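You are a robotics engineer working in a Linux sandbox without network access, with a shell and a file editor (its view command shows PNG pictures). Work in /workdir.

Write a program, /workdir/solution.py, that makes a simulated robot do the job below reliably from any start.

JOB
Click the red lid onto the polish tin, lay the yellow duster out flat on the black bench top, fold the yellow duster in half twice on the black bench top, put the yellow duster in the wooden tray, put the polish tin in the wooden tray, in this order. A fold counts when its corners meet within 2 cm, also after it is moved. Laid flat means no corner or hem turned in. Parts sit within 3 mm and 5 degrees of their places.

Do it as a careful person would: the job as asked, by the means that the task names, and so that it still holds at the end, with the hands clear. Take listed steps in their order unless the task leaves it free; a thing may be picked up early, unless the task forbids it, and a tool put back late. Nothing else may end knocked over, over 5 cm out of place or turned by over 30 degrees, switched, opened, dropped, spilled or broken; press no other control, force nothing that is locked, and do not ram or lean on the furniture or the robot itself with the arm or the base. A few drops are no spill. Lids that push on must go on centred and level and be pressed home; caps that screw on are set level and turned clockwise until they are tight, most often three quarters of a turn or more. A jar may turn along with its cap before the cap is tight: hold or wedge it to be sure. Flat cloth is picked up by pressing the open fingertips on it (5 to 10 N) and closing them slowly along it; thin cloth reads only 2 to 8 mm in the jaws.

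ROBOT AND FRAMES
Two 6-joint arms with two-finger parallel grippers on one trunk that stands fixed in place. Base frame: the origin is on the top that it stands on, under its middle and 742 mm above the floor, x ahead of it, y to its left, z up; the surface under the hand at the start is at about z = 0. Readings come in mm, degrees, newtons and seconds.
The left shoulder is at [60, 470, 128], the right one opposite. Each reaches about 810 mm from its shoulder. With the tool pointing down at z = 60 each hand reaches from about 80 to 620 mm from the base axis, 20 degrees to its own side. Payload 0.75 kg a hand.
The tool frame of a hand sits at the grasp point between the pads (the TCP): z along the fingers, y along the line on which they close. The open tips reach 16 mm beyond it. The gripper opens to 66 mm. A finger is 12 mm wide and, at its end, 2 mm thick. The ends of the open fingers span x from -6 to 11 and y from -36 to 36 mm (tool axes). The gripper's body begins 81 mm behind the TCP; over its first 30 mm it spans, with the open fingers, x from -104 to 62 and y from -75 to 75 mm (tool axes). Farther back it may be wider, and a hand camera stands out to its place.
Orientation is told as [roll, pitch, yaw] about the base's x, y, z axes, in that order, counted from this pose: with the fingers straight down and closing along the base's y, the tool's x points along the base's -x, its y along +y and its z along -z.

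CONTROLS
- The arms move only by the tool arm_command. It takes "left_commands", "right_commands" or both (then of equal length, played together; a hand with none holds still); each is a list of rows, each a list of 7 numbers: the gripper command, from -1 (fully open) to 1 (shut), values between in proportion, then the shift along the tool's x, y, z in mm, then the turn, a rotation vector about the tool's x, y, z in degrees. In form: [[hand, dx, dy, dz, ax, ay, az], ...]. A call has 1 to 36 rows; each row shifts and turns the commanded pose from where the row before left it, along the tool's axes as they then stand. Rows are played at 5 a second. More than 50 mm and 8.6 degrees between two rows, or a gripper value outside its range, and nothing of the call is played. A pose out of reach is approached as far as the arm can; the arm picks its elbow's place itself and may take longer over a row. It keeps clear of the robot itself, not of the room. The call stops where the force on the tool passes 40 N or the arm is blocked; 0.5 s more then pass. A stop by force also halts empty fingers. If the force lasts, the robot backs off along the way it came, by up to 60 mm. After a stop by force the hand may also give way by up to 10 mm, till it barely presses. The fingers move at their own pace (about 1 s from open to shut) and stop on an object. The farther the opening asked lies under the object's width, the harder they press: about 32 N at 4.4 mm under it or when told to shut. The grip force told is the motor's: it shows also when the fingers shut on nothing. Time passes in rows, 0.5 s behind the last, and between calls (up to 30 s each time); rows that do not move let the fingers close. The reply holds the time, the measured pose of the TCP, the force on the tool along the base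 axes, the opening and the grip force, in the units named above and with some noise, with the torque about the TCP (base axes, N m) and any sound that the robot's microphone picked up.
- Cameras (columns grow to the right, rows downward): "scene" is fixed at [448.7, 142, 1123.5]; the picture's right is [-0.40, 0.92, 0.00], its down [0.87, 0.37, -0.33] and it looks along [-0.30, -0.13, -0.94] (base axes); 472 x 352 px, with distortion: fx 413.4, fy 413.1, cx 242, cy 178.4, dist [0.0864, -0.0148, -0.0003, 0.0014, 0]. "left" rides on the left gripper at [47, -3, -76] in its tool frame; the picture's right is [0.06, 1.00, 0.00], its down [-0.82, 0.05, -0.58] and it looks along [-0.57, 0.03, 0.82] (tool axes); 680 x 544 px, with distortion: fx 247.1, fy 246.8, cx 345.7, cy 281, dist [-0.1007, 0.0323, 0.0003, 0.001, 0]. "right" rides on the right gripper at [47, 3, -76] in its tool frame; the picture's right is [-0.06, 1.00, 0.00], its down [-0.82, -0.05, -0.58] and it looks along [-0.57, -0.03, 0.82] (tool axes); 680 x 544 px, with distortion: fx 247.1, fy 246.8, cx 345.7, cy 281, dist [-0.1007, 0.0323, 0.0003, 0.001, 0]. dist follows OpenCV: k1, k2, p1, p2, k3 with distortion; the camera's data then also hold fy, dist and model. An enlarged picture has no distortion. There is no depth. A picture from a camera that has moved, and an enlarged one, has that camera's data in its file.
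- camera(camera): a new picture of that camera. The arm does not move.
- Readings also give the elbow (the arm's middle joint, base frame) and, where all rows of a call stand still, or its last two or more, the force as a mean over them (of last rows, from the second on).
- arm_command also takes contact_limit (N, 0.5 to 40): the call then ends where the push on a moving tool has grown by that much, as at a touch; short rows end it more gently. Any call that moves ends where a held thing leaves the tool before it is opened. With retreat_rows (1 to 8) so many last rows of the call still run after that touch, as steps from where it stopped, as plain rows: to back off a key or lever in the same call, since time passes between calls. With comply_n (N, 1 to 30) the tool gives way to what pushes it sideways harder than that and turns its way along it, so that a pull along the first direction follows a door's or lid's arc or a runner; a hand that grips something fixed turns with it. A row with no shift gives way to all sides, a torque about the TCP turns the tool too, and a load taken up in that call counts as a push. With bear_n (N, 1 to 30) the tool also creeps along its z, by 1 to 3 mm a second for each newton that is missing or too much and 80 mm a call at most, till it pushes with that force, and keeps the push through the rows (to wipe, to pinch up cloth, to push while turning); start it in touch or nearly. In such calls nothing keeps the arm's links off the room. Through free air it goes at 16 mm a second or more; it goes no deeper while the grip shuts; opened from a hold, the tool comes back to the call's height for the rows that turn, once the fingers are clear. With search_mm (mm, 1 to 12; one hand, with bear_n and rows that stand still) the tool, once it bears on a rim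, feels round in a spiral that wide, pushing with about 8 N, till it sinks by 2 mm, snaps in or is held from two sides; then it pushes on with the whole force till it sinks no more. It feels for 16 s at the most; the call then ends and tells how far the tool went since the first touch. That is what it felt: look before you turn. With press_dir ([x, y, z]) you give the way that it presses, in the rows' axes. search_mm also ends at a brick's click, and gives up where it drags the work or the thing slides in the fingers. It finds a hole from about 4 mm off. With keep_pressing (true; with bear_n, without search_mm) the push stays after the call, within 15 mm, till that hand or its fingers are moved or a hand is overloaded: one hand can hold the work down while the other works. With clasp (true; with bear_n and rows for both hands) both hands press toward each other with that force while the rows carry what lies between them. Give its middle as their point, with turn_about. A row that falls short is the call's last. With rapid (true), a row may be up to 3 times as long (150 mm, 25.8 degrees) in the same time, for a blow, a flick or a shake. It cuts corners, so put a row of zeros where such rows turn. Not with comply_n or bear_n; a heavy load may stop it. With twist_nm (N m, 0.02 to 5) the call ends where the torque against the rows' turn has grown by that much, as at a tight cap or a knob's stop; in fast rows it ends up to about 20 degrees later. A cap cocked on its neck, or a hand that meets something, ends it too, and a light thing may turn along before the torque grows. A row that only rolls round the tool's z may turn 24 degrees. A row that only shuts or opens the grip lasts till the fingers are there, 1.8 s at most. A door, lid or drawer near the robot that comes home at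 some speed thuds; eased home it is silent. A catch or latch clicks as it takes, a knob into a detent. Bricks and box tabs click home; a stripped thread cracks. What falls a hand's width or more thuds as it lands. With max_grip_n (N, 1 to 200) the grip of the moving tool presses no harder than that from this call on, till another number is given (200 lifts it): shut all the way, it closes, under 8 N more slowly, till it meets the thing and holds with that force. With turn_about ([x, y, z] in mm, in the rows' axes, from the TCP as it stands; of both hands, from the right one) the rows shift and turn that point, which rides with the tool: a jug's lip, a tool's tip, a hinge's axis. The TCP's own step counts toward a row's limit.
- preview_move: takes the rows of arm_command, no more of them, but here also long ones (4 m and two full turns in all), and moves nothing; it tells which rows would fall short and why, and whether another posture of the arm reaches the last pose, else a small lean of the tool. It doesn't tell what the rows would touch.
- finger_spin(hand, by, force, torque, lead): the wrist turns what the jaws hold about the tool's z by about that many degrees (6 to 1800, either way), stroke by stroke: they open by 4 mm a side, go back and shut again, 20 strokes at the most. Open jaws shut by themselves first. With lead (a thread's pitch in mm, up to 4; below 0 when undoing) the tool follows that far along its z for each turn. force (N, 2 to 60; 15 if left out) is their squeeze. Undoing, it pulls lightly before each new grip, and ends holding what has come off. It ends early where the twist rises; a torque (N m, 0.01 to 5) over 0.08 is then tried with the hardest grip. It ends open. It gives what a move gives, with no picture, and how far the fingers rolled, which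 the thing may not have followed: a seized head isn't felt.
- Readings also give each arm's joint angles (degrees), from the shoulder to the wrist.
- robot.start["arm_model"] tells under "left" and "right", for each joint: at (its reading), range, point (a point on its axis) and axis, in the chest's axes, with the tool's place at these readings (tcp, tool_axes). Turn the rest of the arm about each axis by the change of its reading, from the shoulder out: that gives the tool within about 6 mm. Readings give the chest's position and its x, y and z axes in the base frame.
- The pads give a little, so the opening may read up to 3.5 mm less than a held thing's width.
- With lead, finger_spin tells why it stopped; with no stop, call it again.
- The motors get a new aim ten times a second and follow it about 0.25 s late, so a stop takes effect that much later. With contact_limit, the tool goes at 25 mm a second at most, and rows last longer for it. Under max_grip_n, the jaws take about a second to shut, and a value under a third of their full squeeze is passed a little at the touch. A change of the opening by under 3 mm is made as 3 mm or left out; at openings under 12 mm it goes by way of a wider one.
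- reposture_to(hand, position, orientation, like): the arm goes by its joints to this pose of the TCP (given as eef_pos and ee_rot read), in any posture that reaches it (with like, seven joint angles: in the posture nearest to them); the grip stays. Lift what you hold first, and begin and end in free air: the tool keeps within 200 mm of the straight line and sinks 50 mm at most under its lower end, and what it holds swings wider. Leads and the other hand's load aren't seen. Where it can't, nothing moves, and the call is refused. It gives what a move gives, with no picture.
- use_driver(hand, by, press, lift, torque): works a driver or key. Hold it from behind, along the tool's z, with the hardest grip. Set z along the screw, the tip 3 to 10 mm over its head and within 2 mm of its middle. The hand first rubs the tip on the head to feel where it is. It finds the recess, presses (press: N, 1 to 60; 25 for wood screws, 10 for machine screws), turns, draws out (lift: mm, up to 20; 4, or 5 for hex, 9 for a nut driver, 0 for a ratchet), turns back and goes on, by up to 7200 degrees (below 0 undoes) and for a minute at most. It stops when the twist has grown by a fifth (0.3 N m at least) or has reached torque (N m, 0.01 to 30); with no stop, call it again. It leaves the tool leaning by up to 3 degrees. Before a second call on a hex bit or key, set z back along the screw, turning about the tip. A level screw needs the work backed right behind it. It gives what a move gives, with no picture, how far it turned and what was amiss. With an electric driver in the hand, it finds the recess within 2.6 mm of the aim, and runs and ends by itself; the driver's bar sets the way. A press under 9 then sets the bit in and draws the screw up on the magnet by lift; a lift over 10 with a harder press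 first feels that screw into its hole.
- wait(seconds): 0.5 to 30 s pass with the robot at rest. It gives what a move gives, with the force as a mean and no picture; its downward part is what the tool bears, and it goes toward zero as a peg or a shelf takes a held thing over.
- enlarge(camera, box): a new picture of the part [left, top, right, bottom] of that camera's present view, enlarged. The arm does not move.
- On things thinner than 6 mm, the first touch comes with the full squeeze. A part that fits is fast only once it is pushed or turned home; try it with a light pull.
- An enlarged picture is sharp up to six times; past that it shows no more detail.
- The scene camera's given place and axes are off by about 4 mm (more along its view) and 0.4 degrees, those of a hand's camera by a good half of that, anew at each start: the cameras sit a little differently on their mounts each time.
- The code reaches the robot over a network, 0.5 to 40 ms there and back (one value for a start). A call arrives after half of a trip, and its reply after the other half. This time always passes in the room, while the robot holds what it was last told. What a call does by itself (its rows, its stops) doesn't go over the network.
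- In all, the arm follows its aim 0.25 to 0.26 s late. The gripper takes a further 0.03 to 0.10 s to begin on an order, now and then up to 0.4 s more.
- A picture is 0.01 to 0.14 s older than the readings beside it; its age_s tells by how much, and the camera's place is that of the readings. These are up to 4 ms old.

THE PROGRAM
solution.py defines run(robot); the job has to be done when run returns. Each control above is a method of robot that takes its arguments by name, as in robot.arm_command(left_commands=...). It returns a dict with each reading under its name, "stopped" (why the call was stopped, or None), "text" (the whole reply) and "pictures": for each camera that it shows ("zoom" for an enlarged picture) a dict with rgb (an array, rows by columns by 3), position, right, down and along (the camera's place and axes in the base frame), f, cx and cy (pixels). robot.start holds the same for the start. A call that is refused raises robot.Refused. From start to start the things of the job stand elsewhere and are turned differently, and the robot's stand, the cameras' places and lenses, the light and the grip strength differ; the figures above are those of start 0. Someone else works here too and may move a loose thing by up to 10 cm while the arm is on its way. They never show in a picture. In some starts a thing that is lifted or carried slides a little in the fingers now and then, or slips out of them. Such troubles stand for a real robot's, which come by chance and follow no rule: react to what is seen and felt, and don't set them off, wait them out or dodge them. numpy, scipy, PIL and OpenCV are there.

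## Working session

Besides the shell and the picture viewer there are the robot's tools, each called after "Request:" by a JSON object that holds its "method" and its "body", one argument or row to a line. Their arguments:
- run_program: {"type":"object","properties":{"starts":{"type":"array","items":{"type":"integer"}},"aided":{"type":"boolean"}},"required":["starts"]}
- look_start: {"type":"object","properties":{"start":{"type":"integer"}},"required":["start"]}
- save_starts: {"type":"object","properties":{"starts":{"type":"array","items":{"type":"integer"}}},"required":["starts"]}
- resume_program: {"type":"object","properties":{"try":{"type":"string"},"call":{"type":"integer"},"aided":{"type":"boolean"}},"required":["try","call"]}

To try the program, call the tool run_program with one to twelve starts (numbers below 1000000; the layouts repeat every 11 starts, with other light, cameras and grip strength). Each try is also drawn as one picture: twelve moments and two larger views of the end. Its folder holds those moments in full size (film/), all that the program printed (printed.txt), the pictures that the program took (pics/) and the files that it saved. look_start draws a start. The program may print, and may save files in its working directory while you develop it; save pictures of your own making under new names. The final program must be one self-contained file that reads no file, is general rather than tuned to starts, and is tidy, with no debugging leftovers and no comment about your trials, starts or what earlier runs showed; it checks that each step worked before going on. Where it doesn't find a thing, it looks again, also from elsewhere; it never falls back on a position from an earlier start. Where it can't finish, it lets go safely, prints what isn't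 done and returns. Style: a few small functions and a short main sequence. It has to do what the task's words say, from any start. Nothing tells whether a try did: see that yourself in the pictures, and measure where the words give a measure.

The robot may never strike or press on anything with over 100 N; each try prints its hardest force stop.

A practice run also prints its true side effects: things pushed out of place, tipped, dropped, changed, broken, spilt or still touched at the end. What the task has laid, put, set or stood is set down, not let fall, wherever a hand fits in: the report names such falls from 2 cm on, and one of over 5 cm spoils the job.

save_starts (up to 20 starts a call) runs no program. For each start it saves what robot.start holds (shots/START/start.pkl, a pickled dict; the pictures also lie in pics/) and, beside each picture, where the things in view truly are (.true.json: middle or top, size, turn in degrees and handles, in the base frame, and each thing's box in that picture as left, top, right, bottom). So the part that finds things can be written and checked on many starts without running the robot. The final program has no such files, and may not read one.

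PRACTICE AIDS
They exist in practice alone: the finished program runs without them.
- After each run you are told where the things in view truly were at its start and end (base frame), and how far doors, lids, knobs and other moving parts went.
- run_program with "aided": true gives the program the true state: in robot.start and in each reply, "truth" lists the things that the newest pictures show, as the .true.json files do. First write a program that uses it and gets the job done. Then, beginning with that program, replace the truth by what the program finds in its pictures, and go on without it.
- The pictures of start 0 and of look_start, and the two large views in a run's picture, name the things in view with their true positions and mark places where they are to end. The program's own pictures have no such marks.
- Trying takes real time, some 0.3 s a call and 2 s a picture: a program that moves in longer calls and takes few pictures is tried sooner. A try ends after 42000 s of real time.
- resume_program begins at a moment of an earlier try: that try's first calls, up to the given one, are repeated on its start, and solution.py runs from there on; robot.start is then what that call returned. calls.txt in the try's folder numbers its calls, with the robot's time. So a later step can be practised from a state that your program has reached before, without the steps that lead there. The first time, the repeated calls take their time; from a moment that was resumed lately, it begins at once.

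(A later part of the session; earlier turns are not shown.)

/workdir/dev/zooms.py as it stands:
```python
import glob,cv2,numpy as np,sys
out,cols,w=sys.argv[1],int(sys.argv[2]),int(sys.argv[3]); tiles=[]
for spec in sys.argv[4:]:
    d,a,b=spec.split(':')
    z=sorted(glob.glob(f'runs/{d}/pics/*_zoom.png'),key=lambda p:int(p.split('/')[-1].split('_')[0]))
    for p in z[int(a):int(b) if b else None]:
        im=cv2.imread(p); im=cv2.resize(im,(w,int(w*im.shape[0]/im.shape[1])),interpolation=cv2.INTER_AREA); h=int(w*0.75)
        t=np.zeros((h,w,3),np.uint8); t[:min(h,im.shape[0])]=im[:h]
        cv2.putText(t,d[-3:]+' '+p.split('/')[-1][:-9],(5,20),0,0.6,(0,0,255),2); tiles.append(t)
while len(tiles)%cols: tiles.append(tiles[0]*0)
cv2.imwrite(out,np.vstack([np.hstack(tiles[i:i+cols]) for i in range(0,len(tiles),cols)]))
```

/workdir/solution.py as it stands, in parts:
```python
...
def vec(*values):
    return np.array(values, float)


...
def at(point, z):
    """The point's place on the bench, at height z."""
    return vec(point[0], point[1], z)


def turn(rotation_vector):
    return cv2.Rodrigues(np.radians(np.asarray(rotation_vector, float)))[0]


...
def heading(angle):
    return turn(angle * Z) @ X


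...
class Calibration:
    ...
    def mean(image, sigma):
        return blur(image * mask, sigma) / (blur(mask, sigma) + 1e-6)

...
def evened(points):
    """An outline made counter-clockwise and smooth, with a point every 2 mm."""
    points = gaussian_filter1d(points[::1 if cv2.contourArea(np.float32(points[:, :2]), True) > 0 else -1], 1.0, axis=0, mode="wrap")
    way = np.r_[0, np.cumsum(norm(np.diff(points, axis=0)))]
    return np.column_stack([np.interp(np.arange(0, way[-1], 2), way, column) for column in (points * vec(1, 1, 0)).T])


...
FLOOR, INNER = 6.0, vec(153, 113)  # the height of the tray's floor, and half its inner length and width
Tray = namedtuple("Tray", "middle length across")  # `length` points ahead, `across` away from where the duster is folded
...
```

View /workdir/v/flat.png

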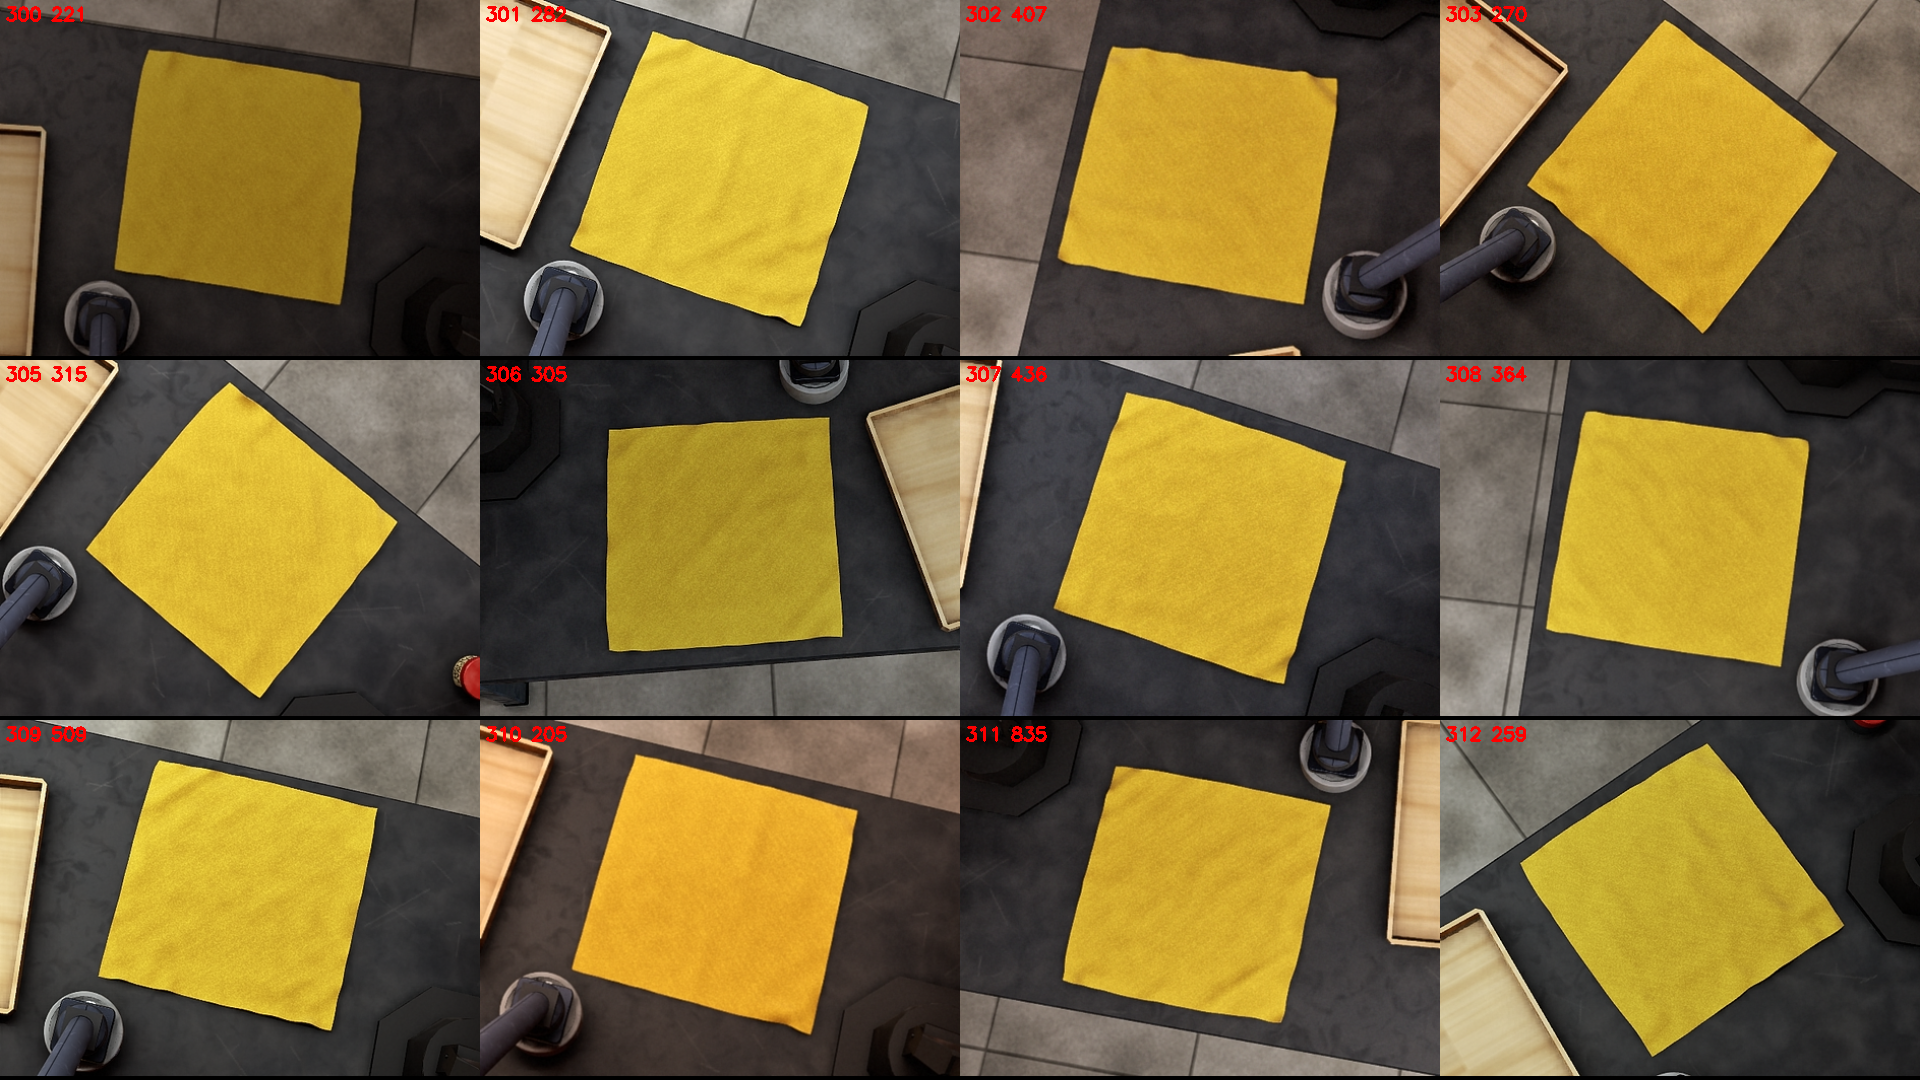

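View /workdir/v/packet.png

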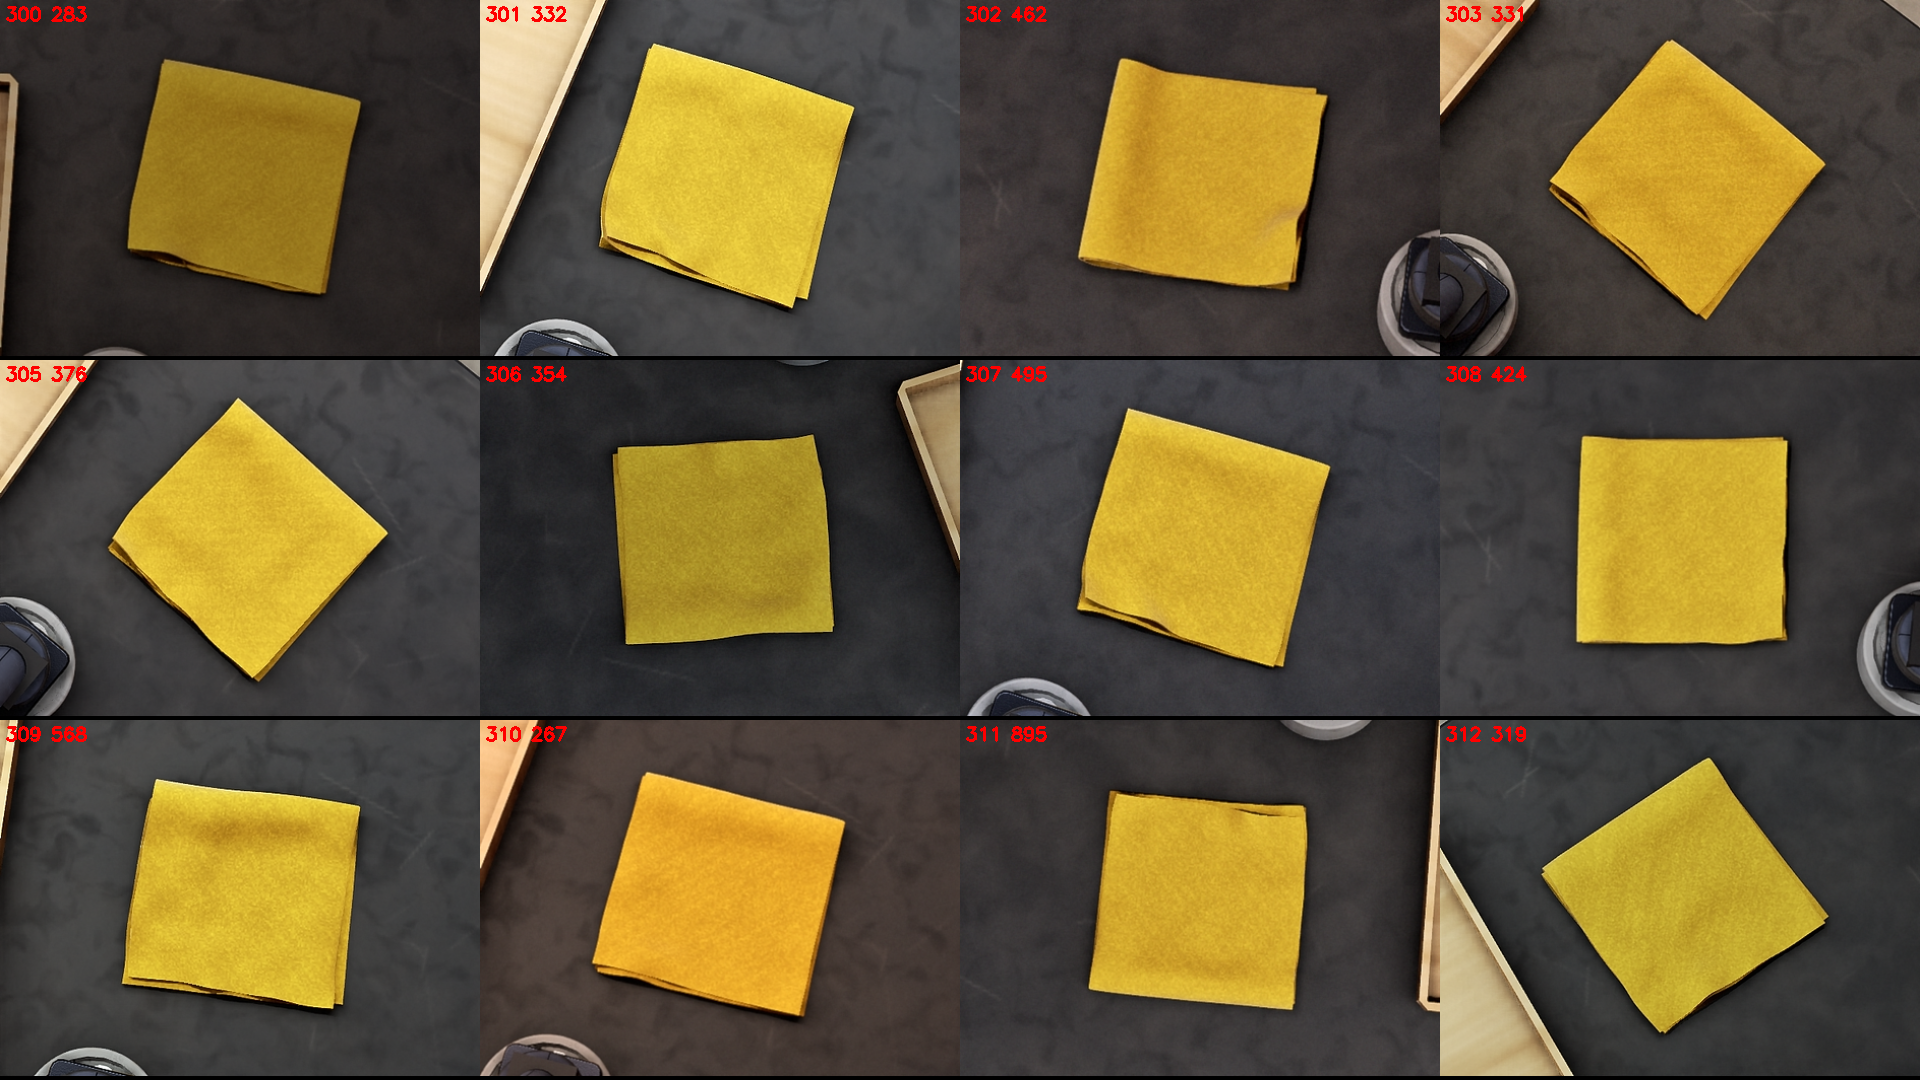

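```bash
cd /workdir; python3 dev/zooms.py v/z.png 5 384 069_start311:19:32 069_start312:-9:-2; grep -n "enlarge" runs/069_start311/calls.txt | sed -n '19,33p' | tr '\n' ' '; echo; grep "enlarge" runs/069_start312/calls.txt | tail -10| tr '\n' ' '; echo;  grep "enlarge" runs/069_start301/calls.txt | tail -10| tr '\n' ' '; echo;  grep "enlarge" runs/069_start307/calls.txt | tail -10| tr '\n' ' '
```

```text
310:310 424.9 s enlarge 326:326 451.0 s enlarge 339:339 468.9 s enlarge 342:342 489.2 s enlarge 346:346 509.9 s enlarge 350:350 530.0 s enlarge 354:354 549.2 s enlarge 358:358 569.3 s enlarge 362:362 589.5 s enlarge 366:366 609.9 s enlarge 368:368 609.9 s enlarge 388:388 644.7 s enlarge 406:406 681.2 s enlarge 423:423 702.2 s enlarge 440:440 727.4 s enlarge 
277 372.9 s enlarge 292 398.8 s enlarge 304 415.4 s enlarge 315 428.6 s enlarge 330 448.9 s enlarge 342 462.7 s enlarge 358 491.0 s enlarge 363 492.6 s enlarge 390 521.9 s enlarge 410 543.8 s enlarge 
239 343.2 s enlarge 252 360.7 s enlarge 272 396.3 s enlarge 285 415.1 s enlarge 301 441.5 s enlarge 313 457.8 s enlarge 329 486.5 s enlarge 334 488.1 s enlarge 359 514.1 s enlarge 379 536.0 s enlarge 
407 561.4 s enlarge 427 596.3 s enlarge 440 615.0 s enlarge 451 628.0 s enlarge 466 653.6 s enlarge 478 670.9 s enlarge 494 699.6 s enlarge 499 701.1 s enlarge 518 721.8 s enlarge 540 746.0 s enlarge 
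```

View /workdir/v/z.png

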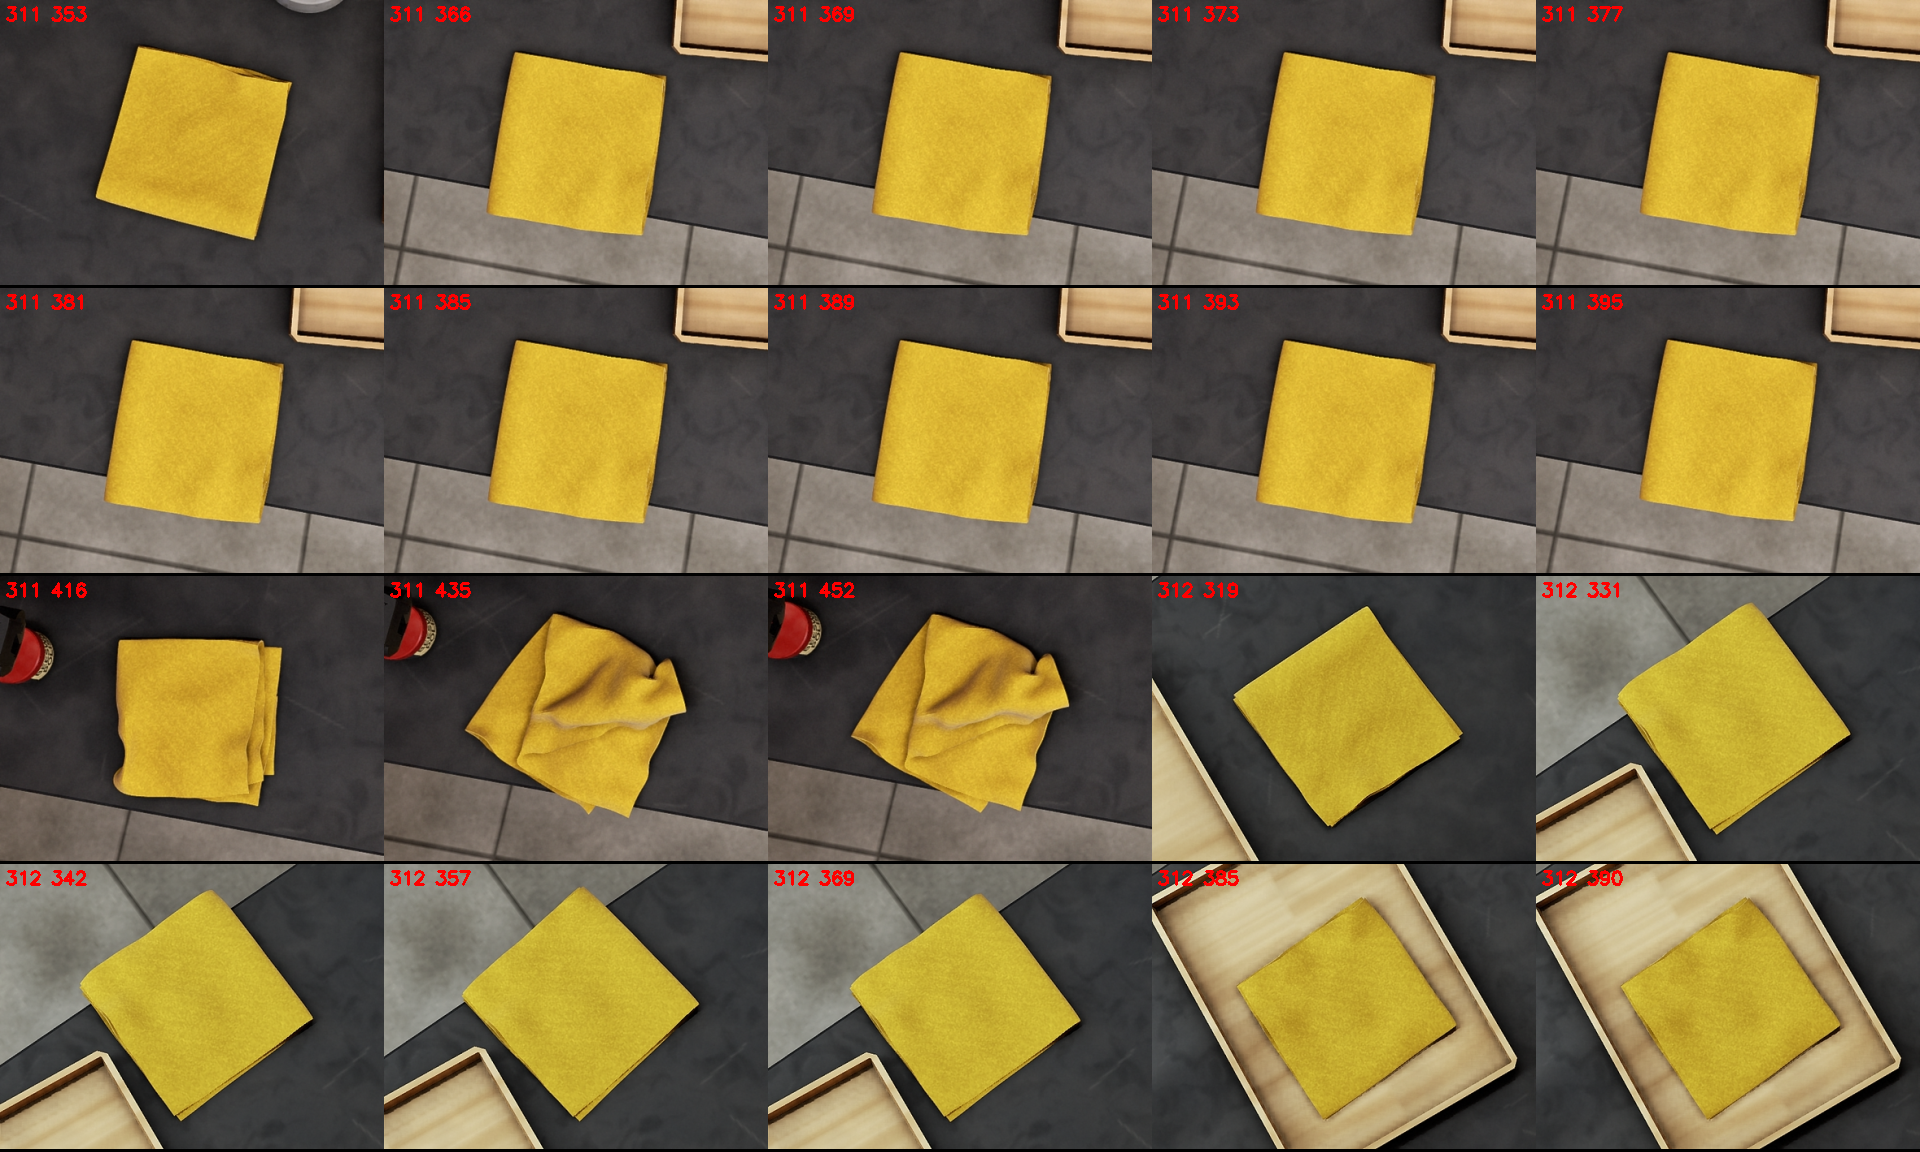

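```bash
cd /workdir; nproc; cat > dev/o54.py <<'EOF'
"""which places are feasible for trays far back"""
import runpy, numpy as np, sys, collections
from multiprocessing import Pool
G=runpy.run_path('/workdir/solution.py')['run'].__globals__; globals().update({k:v for k,v in G.items() if not k.startswith('__')})
def rect(c,w,h,a=0):
    Q=[c+turn(a*Z)@vec(i*w/2,j*h/2,0) for i,j in((1,1),(-1,1),(-1,-1),(1,-1))]
    return evened(np.concatenate([np.linspace(Q[k-1],Q[k],120,endpoint=False) for k in range(4)]))
rig=type('R',(),dict(front=410.,near='right',far='left',reading={'time_s':0}))
OPT=[(al,sg,asd,an) for al,sg in ((22,1),(34,1),(46,1),(58,1),(34,-1),(58,-1)) for asd in (-10,0,10) for an in (-26,-19,-13,-7,0)]
def case(seed):
    r=np.random.default_rng(seed); x,y,b=[(78,219,5),(73,220,1)][seed%2]+r.uniform(-1,1,3)*(7,7,3)
    tray=Tray(vec(x,y,0),heading(b),heading(b+90)); P=rect(vec(355,30,0)+r.uniform(-1,1,3)*(5,12,0),157,r.uniform(150,165),r.uniform(-3.5,3.5)); out=[]
    for al,sg,asd,an in OPT:
        got=[]; G['take_by_faces']=lambda *a:got.append(1)
        G['places_in']=lambda rig,tray:[(at(tray.middle+al*tray.length-asd*tray.across,FLOOR),sg*turn(an*Z)@tray.length)]
        G['carry_by_faces'](rig,P,tray,0); out.append(bool(got))
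    return out
if __name__=='__main__':
    R=np.array(Pool(8).map(case,range(16))).mean(0)
    for k in range(0,len(OPT),5): print(OPT[k][:3],R[k:k+5].round(2))
EOF
time python3 dev/o54.py
```

```text
2
(22, 1, -10) [0.62 1.   1.   0.69 0.  ]
(22, 1, 0) [0.88 1.   0.88 0.38 0.  ]
(22, 1, 10) [0.94 1.   0.56 0.   0.  ]
(34, 1, -10) [0.75 1.   1.   0.75 0.06]
(34, 1, 0) [0.94 1.   0.94 0.5  0.12]
(34, 1, 10) [0.94 1.   0.69 0.06 0.06]
(46, 1, -10) [0.88 1.   1.   0.81 0.5 ]
(46, 1, 0) [0.94 1.   1.   0.5  0.31]
(46, 1, 10) [1.   1.   0.94 0.31 0.25]
(58, 1, -10) [0.94 1.   1.   1.   0.81]
(58, 1, 0) [1.   1.   1.   0.88 0.81]
(58, 1, 10) [1.   1.   1.   0.62 0.75]
(34, -1, -10) [1.  1.  1.  0.5 0. ]
(34, -1, 0) [1.   1.   0.56 0.19 0.  ]
(34, -1, 10) [0.94 0.62 0.19 0.   0.  ]
(58, -1, -10) [1.   1.   1.   0.62 0.  ]
(58, -1, 0) [1.   1.   0.94 0.38 0.  ]
(58, -1, 10) [1.   1.   0.44 0.   0.  ]
real	2m11.586s
user	4m14.617s
sys	0m0.159s
```

```bash
cd /workdir; cat dev/cached.py; echo ----; cat dev/e38.py; echo ----; ls old; grep -n -i -A16 "def iron_stack\|def smooth\|stack" old/src_06*/k_fold.py old/src_06*/l_tray.py | head -70; grep -h "duster LIE" runs/068_start2{62,63,64,65,67,68,69,70,73}/log.txt | awk '{print}' | grep -v "cover=0.[3-9]\|cover=1" | sed -e 's/sides.*frame/frame/' | cut -c1-200 | grep "all [0-9] \|all [12][0-9] "
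```

```text
@hooked('calibrate')
def _(old, rig):
    f = [x for x in sorted(glob.glob(f'/workdir/runs/*_start{start_no()}/cal.pkl')) if int(x.split('/')[3][:3]) >= 7]
    if f: rig.calibration = Calibration(pickle.load(open(f[-1], 'rb'))[1])
    else: old(rig); pickle.dump((None, rig.calibration.values), open('cal.pkl', 'wb'))
----
@hooked('nudge', Rig)
def _(old, rig, paths, **k):
    old(rig, paths, **k)
    if k == {'bear_n': 4}: log('   swivelled', *[(h, 'lean', round(np.degrees(np.arccos(-p[-1][1][2, 2]))), 'off', rig.pose(h)[0] - p[-1][0]) for h, p in paths.items()])
def run(robot):
    rig = begin(robot); log('T', time.time()); rig.front = find_front(rig)
    packet = fold_twice(rig, survey(rig))
    if packet is not None: log('tray', put_in_tray(rig, packet))
    log('T', time.time())
----
dev_033
dev_e
k_tray_crease.py
k_tray_open.py
src_033
src_035
src_038
src_041
src_043
src_044
src_048
src_049
src_052
src_053
src_054
src_059
src_060
src_063
src_068
src_069
old/src_060/l_tray.py:24:    return (INNER - np.abs((points - tray.middle) @ np.column_stack([tray.length, tray.across]))).min()
old/src_060/l_tray.py-25-
old/src_060/l_tray.py-26-
old/src_060/l_tray.py-27-def plan_carrier(hand, hold, middle, crease, berth, lean):
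old/src_060/l_tray.py-28-    """The poses in which a hand gathers up its end of the crease, rises, lays the duster in a berth and leaves; None if it cannot."""
old/src_060/l_tray.py-29-    end = berth.middle + turn(wrap(bearing(berth.way) - bearing(crease)) * Z) @ (hold - middle)
old/src_060/l_tray.py-30-    poses = [reaching(hand, place + (ahead - share * berth.run_up) * way + z * Z, yaw, (yaw,), (lean,), None, tilt * np.cross(Z, way))
old/src_060/l_tray.py-31-             for place, way, course in ((hold, crease, ASCENT), (end, berth.way, DESCENT + LEAVING))
old/src_060/l_tray.py-32-             for yaw in [bearing(way) + 90 * side(hand)] for ahead, z, tilt, share in course]
old/src_060/l_tray.py-33-    if not all(poses) or min(norm((backed(pose, TOOL)[0] - SHOULDER[hand])[:2]) for pose in poses) < 105:
old/src_060/l_tray.py-34-        return None
old/src_060/l_tray.py-35-    return Plan(poses[0], poses[1:len(ASCENT) + 1], poses[len(ASCENT) + 1:-4], [(*pose, width) for pose, width in zip(poses[-4:], (30, 56, 56, 56))])
old/src_060/l_tray.py-36-
old/src_060/l_tray.py-37-
old/src_060/l_tray.py-38-def plan_carry(rig, points, crease, berths, deeper):
old/src_060/l_tray.py-39-    """The poses in which both hands take the folded duster by its last crease to one of the berths, leaning as evenly as they can."""
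old/src_060/l_tray.py-40-    holds, middle = {}, frame(points).mean(0)
--
old/src_063/l_tray.py:24:    return (INNER - np.abs((points - tray.middle) @ np.column_stack([tray.length, tray.across]))).min()
old/src_063/l_tray.py-25-
old/src_063/l_tray.py-26-
old/src_063/l_tray.py-27-def plan_carrier(hand, hold, middle, crease, berth, lean):
old/src_063/l_tray.py-28-    """The poses in which a hand gathers up its end of the crease, rises, lays the duster in a berth and leaves; None if it cannot."""
old/src_063/l_tray.py-29-    end = berth.middle + turn(wrap(bearing(berth.way) - bearing(crease)) * Z) @ (hold - middle)
old/src_063/l_tray.py-30-    poses = [reaching(hand, place + (ahead - share * berth.run_up) * way + z * Z, yaw, (yaw,), (lean,), None, tilt * np.cross(Z, way))
old/src_063/l_tray.py-31-             for place, way, course in ((hold, crease, ASCENT), (end, berth.way, DESCENT + LEAVING))
old/src_063/l_tray.py-32-             for yaw in [bearing(way) + 90 * side(hand)] for ahead, z, tilt, share in course]
old/src_063/l_tray.py-33-    if not all(poses) or min(norm((backed(pose, TOOL)[0] - SHOULDER[hand])[:2]) for pose in poses) < 105:
old/src_063/l_tray.py-34-        return None
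old/src_063/l_tray.py-35-    return Plan(poses[0], poses[1:len(ASCENT) + 1], poses[len(ASCENT) + 1:-4], [(*pose, width) for pose, width in zip(poses[-4:], (30, 56, 56, 56))])
old/src_063/l_tray.py-36-
old/src_063/l_tray.py-37-
old/src_063/l_tray.py-38-def plan_carry(rig, points, crease, berths, deeper):
old/src_063/l_tray.py-39-    """The poses in which both hands take the folded duster by its last crease to one of the berths, leaning as evenly as they can."""
old/src_063/l_tray.py-40-    holds, middle = {}, frame(points).mean(0)
--
old/src_068/l_tray.py:24:    return (INNER - np.abs((points - tray.middle) @ np.column_stack([tray.length, tray.across]))).min()
old/src_068/l_tray.py-25-
old/src_068/l_tray.py-26-
old/src_068/l_tray.py-27-def plan_carrier(hand, hold, middle, crease, berth, lean):
old/src_068/l_tray.py-28-    """The poses in which a hand gathers up its end of the crease, rises, lays the duster in a berth and leaves; None if it cannot."""
old/src_068/l_tray.py-29-    end = berth.middle + turn(wrap(bearing(berth.way) - bearing(crease)) * Z) @ (hold - middle)
old/src_068/l_tray.py-30-    poses = [reaching(hand, place + (ahead - share * berth.run_up) * way + z * Z, yaw, (yaw,), (lean,), None, tilt * np.cross(Z, way))
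old/src_068/l_tray.py-31-             for place, way, course in ((hold, crease, ASCENT), (end, berth.way, DESCENT + LEAVING))
old/src_068/l_tray.py-32-             for yaw in [bearing(way) + 90 * side(hand)] for ahead, z, tilt, share in course]
old/src_068/l_tray.py-33-    if not all(poses) or min(norm((backed(pose, TOOL)[0] - SHOULDER[hand])[:2]) for pose in poses) < 105:
old/src_068/l_tray.py-34-        return None
old/src_068/l_tray.py-35-    return Plan(poses[0], poses[1:len(ASCENT) + 1], poses[len(ASCENT) + 1:-4], [(*pose, width) for pose, width in zip(poses[-4:], (30, 56, 56, 56))])
old/src_068/l_tray.py-36-
old/src_068/l_tray.py-37-
old/src_068/l_tray.py-38-def plan_carry(rig, points, crease, berths, deeper):
old/src_068/l_tray.py-39-    """The poses in which both hands take the folded duster by its last crease to one of the berths, leaning as evenly as they can."""
old/src_068/l_tray.py-40-    holds, middle = {}, frame(points).mean(0)
--
old/src_069/l_tray.py:24:    return (INNER - np.abs((points - tray.middle) @ np.column_stack([tray.length, tray.across]))).min()
old/src_069/l_tray.py-25-
old/src_069/l_tray.py-26-
old/src_069/l_tray.py-27-def plan_carrier(hand, hold, middle, crease, berth, lean):
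old/src_069/l_tray.py-28-    """The poses in which a hand gathers up its end of the crease, rises, lays the duster in a berth and leaves; None if it cannot."""
old/src_069/l_tray.py-29-    end = berth.middle + turn(wrap(bearing(berth.way) - bearing(crease)) * Z) @ (hold - middle)
old/src_069/l_tray.py-30-    poses = [reaching(hand, place + (ahead - share * berth.run_up) * way + z * Z, yaw, (yaw,), (lean,), None, tilt * np.cross(Z, way))
old/src_069/l_tray.py-31-             for place, way, course in ((hold, crease, ASCENT), (end, berth.way, DESCENT + LEAVING))
old/src_069/l_tray.py-32-             for yaw in [bearing(way) + 90 * side(hand)] for ahead, z, tilt, share in course]
old/src_069/l_tray.py-33-    if not all(poses) or min(norm((backed(pose, TOOL)[0] - SHOULDER[hand])[:2]) for pose in poses) < 105:
old/src_069/l_tray.py-34-        return None
old/src_069/l_tray.py-35-    return Plan(poses[0], poses[1:len(ASCENT) + 1], poses[len(ASCENT) + 1:-4], [(*pose, width) for pose, width in zip(poses[-4:], (30, 56, 56, 56))])
old/src_069/l_tray.py-36-
old/src_069/l_tray.py-37-
old/src_069/l_tray.py-38-def plan_carry(rig, points, crease, berths, deeper):
old/src_069/l_tray.py-39-    """The poses in which both hands take the folded duster by its last crease to one of the berths, leaning as evenly as they can."""
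   duster LIE 12 t=342 cover=0.253 frame=[158.9 161.5] [[102, -9, 2], [104, -21, 2], [110, -5, 1], [103, -7, 10]] open 0.26 top 19.0 pairs 12 all 17 xy 17
   duster LIE 13 t=359 cover=0.248 frame=[159.1 162. ] [[424, 99, -6], [413, 97, 1], [428, 91, -6], [427, 98, 4]] open 0.25 top 19.0 pairs 13 all 18 xy 16
   duster LIE 14 t=373 cover=0.250 frame=[161.2 161.7] [[423, 86, -4], [412, 85, 1], [427, 78, -4], [426, 85, 5]] open 0.25 top 20.0 pairs 12 all 17 xy 17
   duster LIE 15 t=401 cover=0.250 frame=[157.3 161.5] [[262, 316, 12], [247, 312, 8], [265, 313, 9], [262, 312, 18]] open 0.26 top 27.0 pairs 16 all 18 xy 18
   duster LIE 16 t=401 cover=0.250 frame=[157.3 161.4] [[262, 316, 12], [247, 312, 8], [265, 313, 9], [262, 312, 18]] open 0.26 top 27.0 pairs 16 all 18 xy 18
   duster LIE 17 t=423 cover=0.250 frame=[157.3 161.6] [[262, 316, 12], [247, 312, 8], [265, 313, 9], [262, 312, 18]] open 0.26 top 27.0 pairs 16 all 18 xy 18
   duster LIE 18 t=446 cover=0.251 frame=[157.3 161.4] [[262, 316, 12], [247, 312, 8], [265, 313, 9], [262, 312, 18]] open 0.26 top 27.0 pairs 16 all 18 xy 18
   duster LIE 22 t=604 cover=0.257 frame=[160.9 163.1] [[116, -8, 3], [115, -8, 1], [111, -4, 7], [110, -8, 6]] open 0.26 top 16.0 pairs 4 all 8 xy 6
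   duster LIE 23 t=622 cover=0.256 frame=[162.9 161.7] [[425, 102, 1], [425, 102, -3], [429, 106, 4], [425, 108, 4]] open 0.27 top 14.0 pairs 4 all 9 xy 6
   duster LIE 24 t=651 cover=0.257 frame=[162.9 161.5] [[241, 330, 12], [242, 331, 8], [242, 332, 17], [240, 332, 14]] open 0.26 top 24.0 pairs 4 all 9 xy 2
   duster LIE 25 t=651 cover=0.257 frame=[162.9 161.4] [[241, 330, 12], [242, 331, 8], [242, 332, 17], [240, 332, 14]] open 0.26 top 24.0 pairs 4 all 9 xy 2
   duster LIE 26 t=673 cover=0.257 frame=[163.2 161.3] [[241, 330, 12], [242, 331, 8], [242, 332, 17], [240, 332, 14]] open 0.26 top 24.0 pairs 4 all 9 xy 2
   duster LIE 27 t=697 cover=0.257 frame=[163.2 161.4] [[241, 330, 12], [242, 331, 8], [242, 332, 17], [240, 332, 14]] open 0.26 top 24.0 pairs 4 all 9 xy 2
   duster LIE 25 t=764 cover=0.256 frame=[163.4 159.3] [[119, -14, 12], [122, 2, 10], [119, 3, 1], [120, -8, 12]] open 0.26 top 22.0 pairs 10 all 20 xy 17
   duster LIE 26 t=781 cover=0.251 frame=[161.1 158.1] [[419, 84, 9], [434, 82, 3], [426, 85, -14], [424, 83, 8]] open 0.26 top 21.0 pairs 19 all 24 xy 15
   duster LIE 27 t=810 cover=0.261 frame=[167.2 160.3] [[246, 302, 16], [257, 302, 15], [256, 303, 7], [248, 299, 17]] open 0.26 top 33.0 pairs 8 all 13 xy 11
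   duster LIE 28 t=810 cover=0.261 frame=[167.2 160.3] [[246, 302, 16], [257, 302, 15], [256, 303, 7], [248, 299, 17]] open 0.26 top 33.0 pairs 8 all 13 xy 11
   duster LIE 29 t=832 cover=0.261 frame=[167.1 160.4] [[246, 302, 16], [257, 302, 15], [256, 303, 7], [248, 299, 17]] open 0.26 top 33.0 pairs 8 all 13 xy 11
   duster LIE 30 t=855 cover=0.262 frame=[167.4 160.4] [[246, 302, 16], [257, 302, 15], [256, 303, 7], [248, 299, 17]] open 0.26 top 33.0 pairs 8 all 13 xy 11
   duster LIE 13 t=389 cover=0.260 frame=[163.3 162.7] [[115, 7, 3], [122, 7, 2], [122, 7, 4], [114, 1, 3]] open 0.26 top 18.0 pairs 6 all 10 xy 10
   duster LIE 14 t=406 cover=0.258 frame=[163.4 162.3] [[427, 100, -1], [427, 93, -1], [428, 93, 0], [422, 101, 0]] open 0.27 top 17.0 pairs 5 all 10 xy 10
   duster LIE 15 t=435 cover=0.259 frame=[162.  162.9] [[261, 319, 14], [260, 315, 11], [260, 315, 13], [257, 320, 12]] open 0.27 top 22.0 pairs 5 all 6 xy 6
   duster LIE 16 t=435 cover=0.259 frame=[161.7 163. ] [[261, 319, 14], [260, 315, 11], [260, 315, 13], [257, 320, 12]] open 0.27 top 22.0 pairs 5 all 6 xy 6
   duster LIE 17 t=456 cover=0.259 frame=[161.9 162.9] [[261, 319, 14], [260, 315, 11], [260, 315, 13], [257, 320, 12]] open 0.27 top 22.0 pairs 5 all 6 xy 6
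   duster LIE 18 t=476 cover=0.259 frame=[161.7 163. ] [[261, 319, 14], [260, 315, 11], [260, 315, 13], [257, 320, 12]] open 0.27 top 22.0 pairs 5 all 6 xy 6
   duster LIE 27 t=718 cover=0.258 frame=[161.  162.8] [[118, 5, 3], [113, 7, 3], [117, 6, 13], [122, 2, 1]] open 0.26 top 18.0 pairs 11 all 14 xy 10
   duster LIE 28 t=735 cover=0.257 frame=[163.9 159.9] [[424, 111, 1], [426, 117, 3], [425, 112, 11], [421, 107, -1]] open 0.27 top 18.0 pairs 9 all 14 xy 11
   duster LIE 29 t=749 cover=0.256 frame=[164.1 159.8] [[426, 113, -3], [429, 118, 3], [428, 113, 11], [422, 108, -8]] open 0.27 top 18.0 pairs 9 all 21 xy 12
   duster LIE 30 t=782 cover=0.255 frame=[163.4 159. ] [[208, 282, 11], [210, 287, 12], [206, 282, 20], [207, 279, 7]] open 0.26 top 21.0 pairs 10 all 13 xy 9
   duster LIE 31 t=782 cover=0.255 frame=[163.7 159. ] [[208, 282, 11], [210, 287, 12], [206, 282, 20], [207, 279, 7]] open 0.26 top 21.0 pairs 10 all 13 xy 9
   duster LIE 32 t=803 cover=0.255 frame=[163.4 159. ] [[208, 282, 11], [210, 287, 12], [206, 282, 20], [207, 279, 7]] open 0.26 top 21.0 pairs 10 all 13 xy 9
   duster LIE 33 t=825 cover=0.255 frame=[163.6 158.9] [[208, 282, 11], [210, 287, 12], [206, 282, 20], [207, 279, 7]] open 0.26 top 21.0 pairs 10 all 13 xy 9
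   duster LIE 14 t=481 cover=0.256 frame=[161.4 160.4] [[108, -5, 10], [119, -4, 3], [120, -4, 5], [108, -10, 8]] open 0.26 top 18.0 pairs 5 all 14 xy 13
   duster LIE 15 t=498 cover=0.252 frame=[164.2 158.2] [[427, 33, 5], [429, 22, -3], [429, 22, -2], [424, 33, 4]] open 0.26 top 17.0 pairs 3 all 14 xy 12
   duster LIE 16 t=526 cover=0.255 frame=[160.  162.7] [[277, 251, 14], [279, 244, 10], [278, 244, 11], [275, 252, 13]] open 0.26 top 23.0 pairs 2 all 9 xy 9
   duster LIE 17 t=526 cover=0.255 frame=[160.  162.7] [[277, 251, 14], [279, 244, 10], [278, 244, 11], [275, 252, 13]] open 0.26 top 23.0 pairs 2 all 9 xy 9
   duster LIE 18 t=549 cover=0.255 frame=[160.3 162.6] [[277, 251, 14], [279, 244, 10], [278, 244, 11], [275, 252, 13]] open 0.26 top 23.0 pairs 2 all 9 xy 9
   duster LIE 19 t=572 cover=0.255 frame=[160.1 162.8] [[277, 251, 14], [279, 244, 10], [278, 244, 11], [275, 252, 13]] open 0.26 top 23.0 pairs 2 all 9 xy 9
   duster LIE 11 t=380 cover=0.249 frame=[157.9 161. ] [[105, 0, 1], [106, -2, 4], [100, -5, 5], [100, -4, 15]] open 0.26 top 17.0 pairs 10 all 15 xy 7
   duster LIE 12 t=397 cover=0.245 frame=[159.9 159.8] [[430, 103, -11], [431, 102, -5], [429, 108, -4], [432, 107, 6]] open 0.26 top 17.0 pairs 10 all 18 xy 6
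   duster LIE 13 t=426 cover=0.252 frame=[159.9 160. ] [[215, 329, 7], [214, 328, 14], [211, 333, 14], [212, 330, 20]] open 0.26 top 23.0 pairs 7 all 13 xy 6
   duster LIE 14 t=426 cover=0.253 frame=[159.8 160.4] [[215, 329, 7], [214, 328, 14], [211, 333, 14], [212, 330, 20]] open 0.26 top 23.0 pairs 7 all 13 xy 6
   duster LIE 15 t=453 cover=0.252 frame=[159.9 160.1] [[215, 329, 7], [214, 328, 14], [211, 333, 14], [212, 330, 20]] open 0.26 top 23.0 pairs 7 all 13 xy 6
   duster LIE 16 t=480 cover=0.253 frame=[159.7 160.2] [[215, 329, 7], [214, 328, 14], [211, 333, 14], [212, 330, 20]] open 0.26 top 23.0 pairs 7 all 13 xy 6
   duster LIE 13 t=424 cover=0.256 frame=[164.8 159.9] [[120, 1, 1], [101, -8, 11], [98, -6, 8], [121, 1, 3]] open 0.28 top 17.0 pairs 5 all 25 xy 24
   duster LIE 14 t=441 cover=0.255 frame=[161.5 163.6] [[424, 95, -13], [423, 113, 7], [426, 116, 5], [425, 93, -11]] open 0.28 top 16.0 pairs 5 all 28 xy 23
   duster LIE 41 t=1130 cover=0.253 frame=[161.6 159.3] [[108, -8, 13], [115, -10, 9], [116, -2, 3], [122, 1, 3]] open 0.27 top 19.0 pairs 8 all 19 xy 17
   duster LIE 42 t=1147 cover=0.248 frame=[160.3 158.2] [[423, 114, 10], [421, 108, 6], [428, 108, -1], [430, 101, -2]] open 0.25 top 16.0 pairs 7 all 19 xy 15
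   duster LIE 43 t=1179 cover=0.252 frame=[163.9 159.6] [[176, 285, 16], [175, 281, 13], [180, 279, 11], [183, 276, 11]] open 0.26 top 28.0 pairs 5 all 12 xy 11
   duster LIE 44 t=1179 cover=0.252 frame=[163.9 159.5] [[176, 285, 16], [175, 281, 13], [180, 279, 11], [183, 276, 11]] open 0.26 top 28.0 pairs 5 all 12 xy 11
   duster LIE 45 t=1201 cover=0.252 frame=[163.9 159.6] [[176, 285, 16], [175, 281, 13], [180, 279, 11], [183, 276, 11]] open 0.26 top 28.0 pairs 5 all 12 xy 11
   duster LIE 46 t=1226 cover=0.252 frame=[163.9 159.6] [[176, 285, 16], [175, 281, 13], [180, 279, 11], [183, 276, 11]] open 0.26 top 28.0 pairs 5 all 12 xy 11
   duster LIE 17 t=516 cover=0.247 frame=[158.8 160.3] [[94, -7, 4], [102, -6, 7], [92, -4, 1], [95, -4, 3]] open 0.26 top 31.0 pairs 9 all 12 xy 10
   duster LIE 18 t=533 cover=0.246 frame=[162.4 159.7] [[424, 100, 0], [424, 92, 5], [425, 100, -7], [425, 97, -5]] open 0.26 top 32.0 pairs 9 all 14 xy 8
   duster LIE 19 t=562 cover=0.256 frame=[160.9 161.5] [[240, 310, 13], [241, 302, 15], [244, 310, 7], [243, 308, 9]] open 0.26 top 28.0 pairs 8 all 12 xy 9
   duster LIE 20 t=562 cover=0.256 frame=[160.9 161.5] [[240, 310, 13], [241, 302, 15], [244, 310, 7], [243, 308, 9]] open 0.26 top 28.0 pairs 8 all 12 xy 9
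   duster LIE 21 t=584 cover=0.256 frame=[160.9 161.4] [[240, 310, 13], [241, 302, 15], [244, 310, 7], [243, 308, 9]] open 0.26 top 28.0 pairs 8 all 12 xy 9
   duster LIE 22 t=606 cover=0.256 frame=[161.  161.3] [[240, 310, 13], [241, 302, 15], [244, 310, 7], [243, 308, 9]] open 0.26 top 28.0 pairs 8 all 12 xy 9
```

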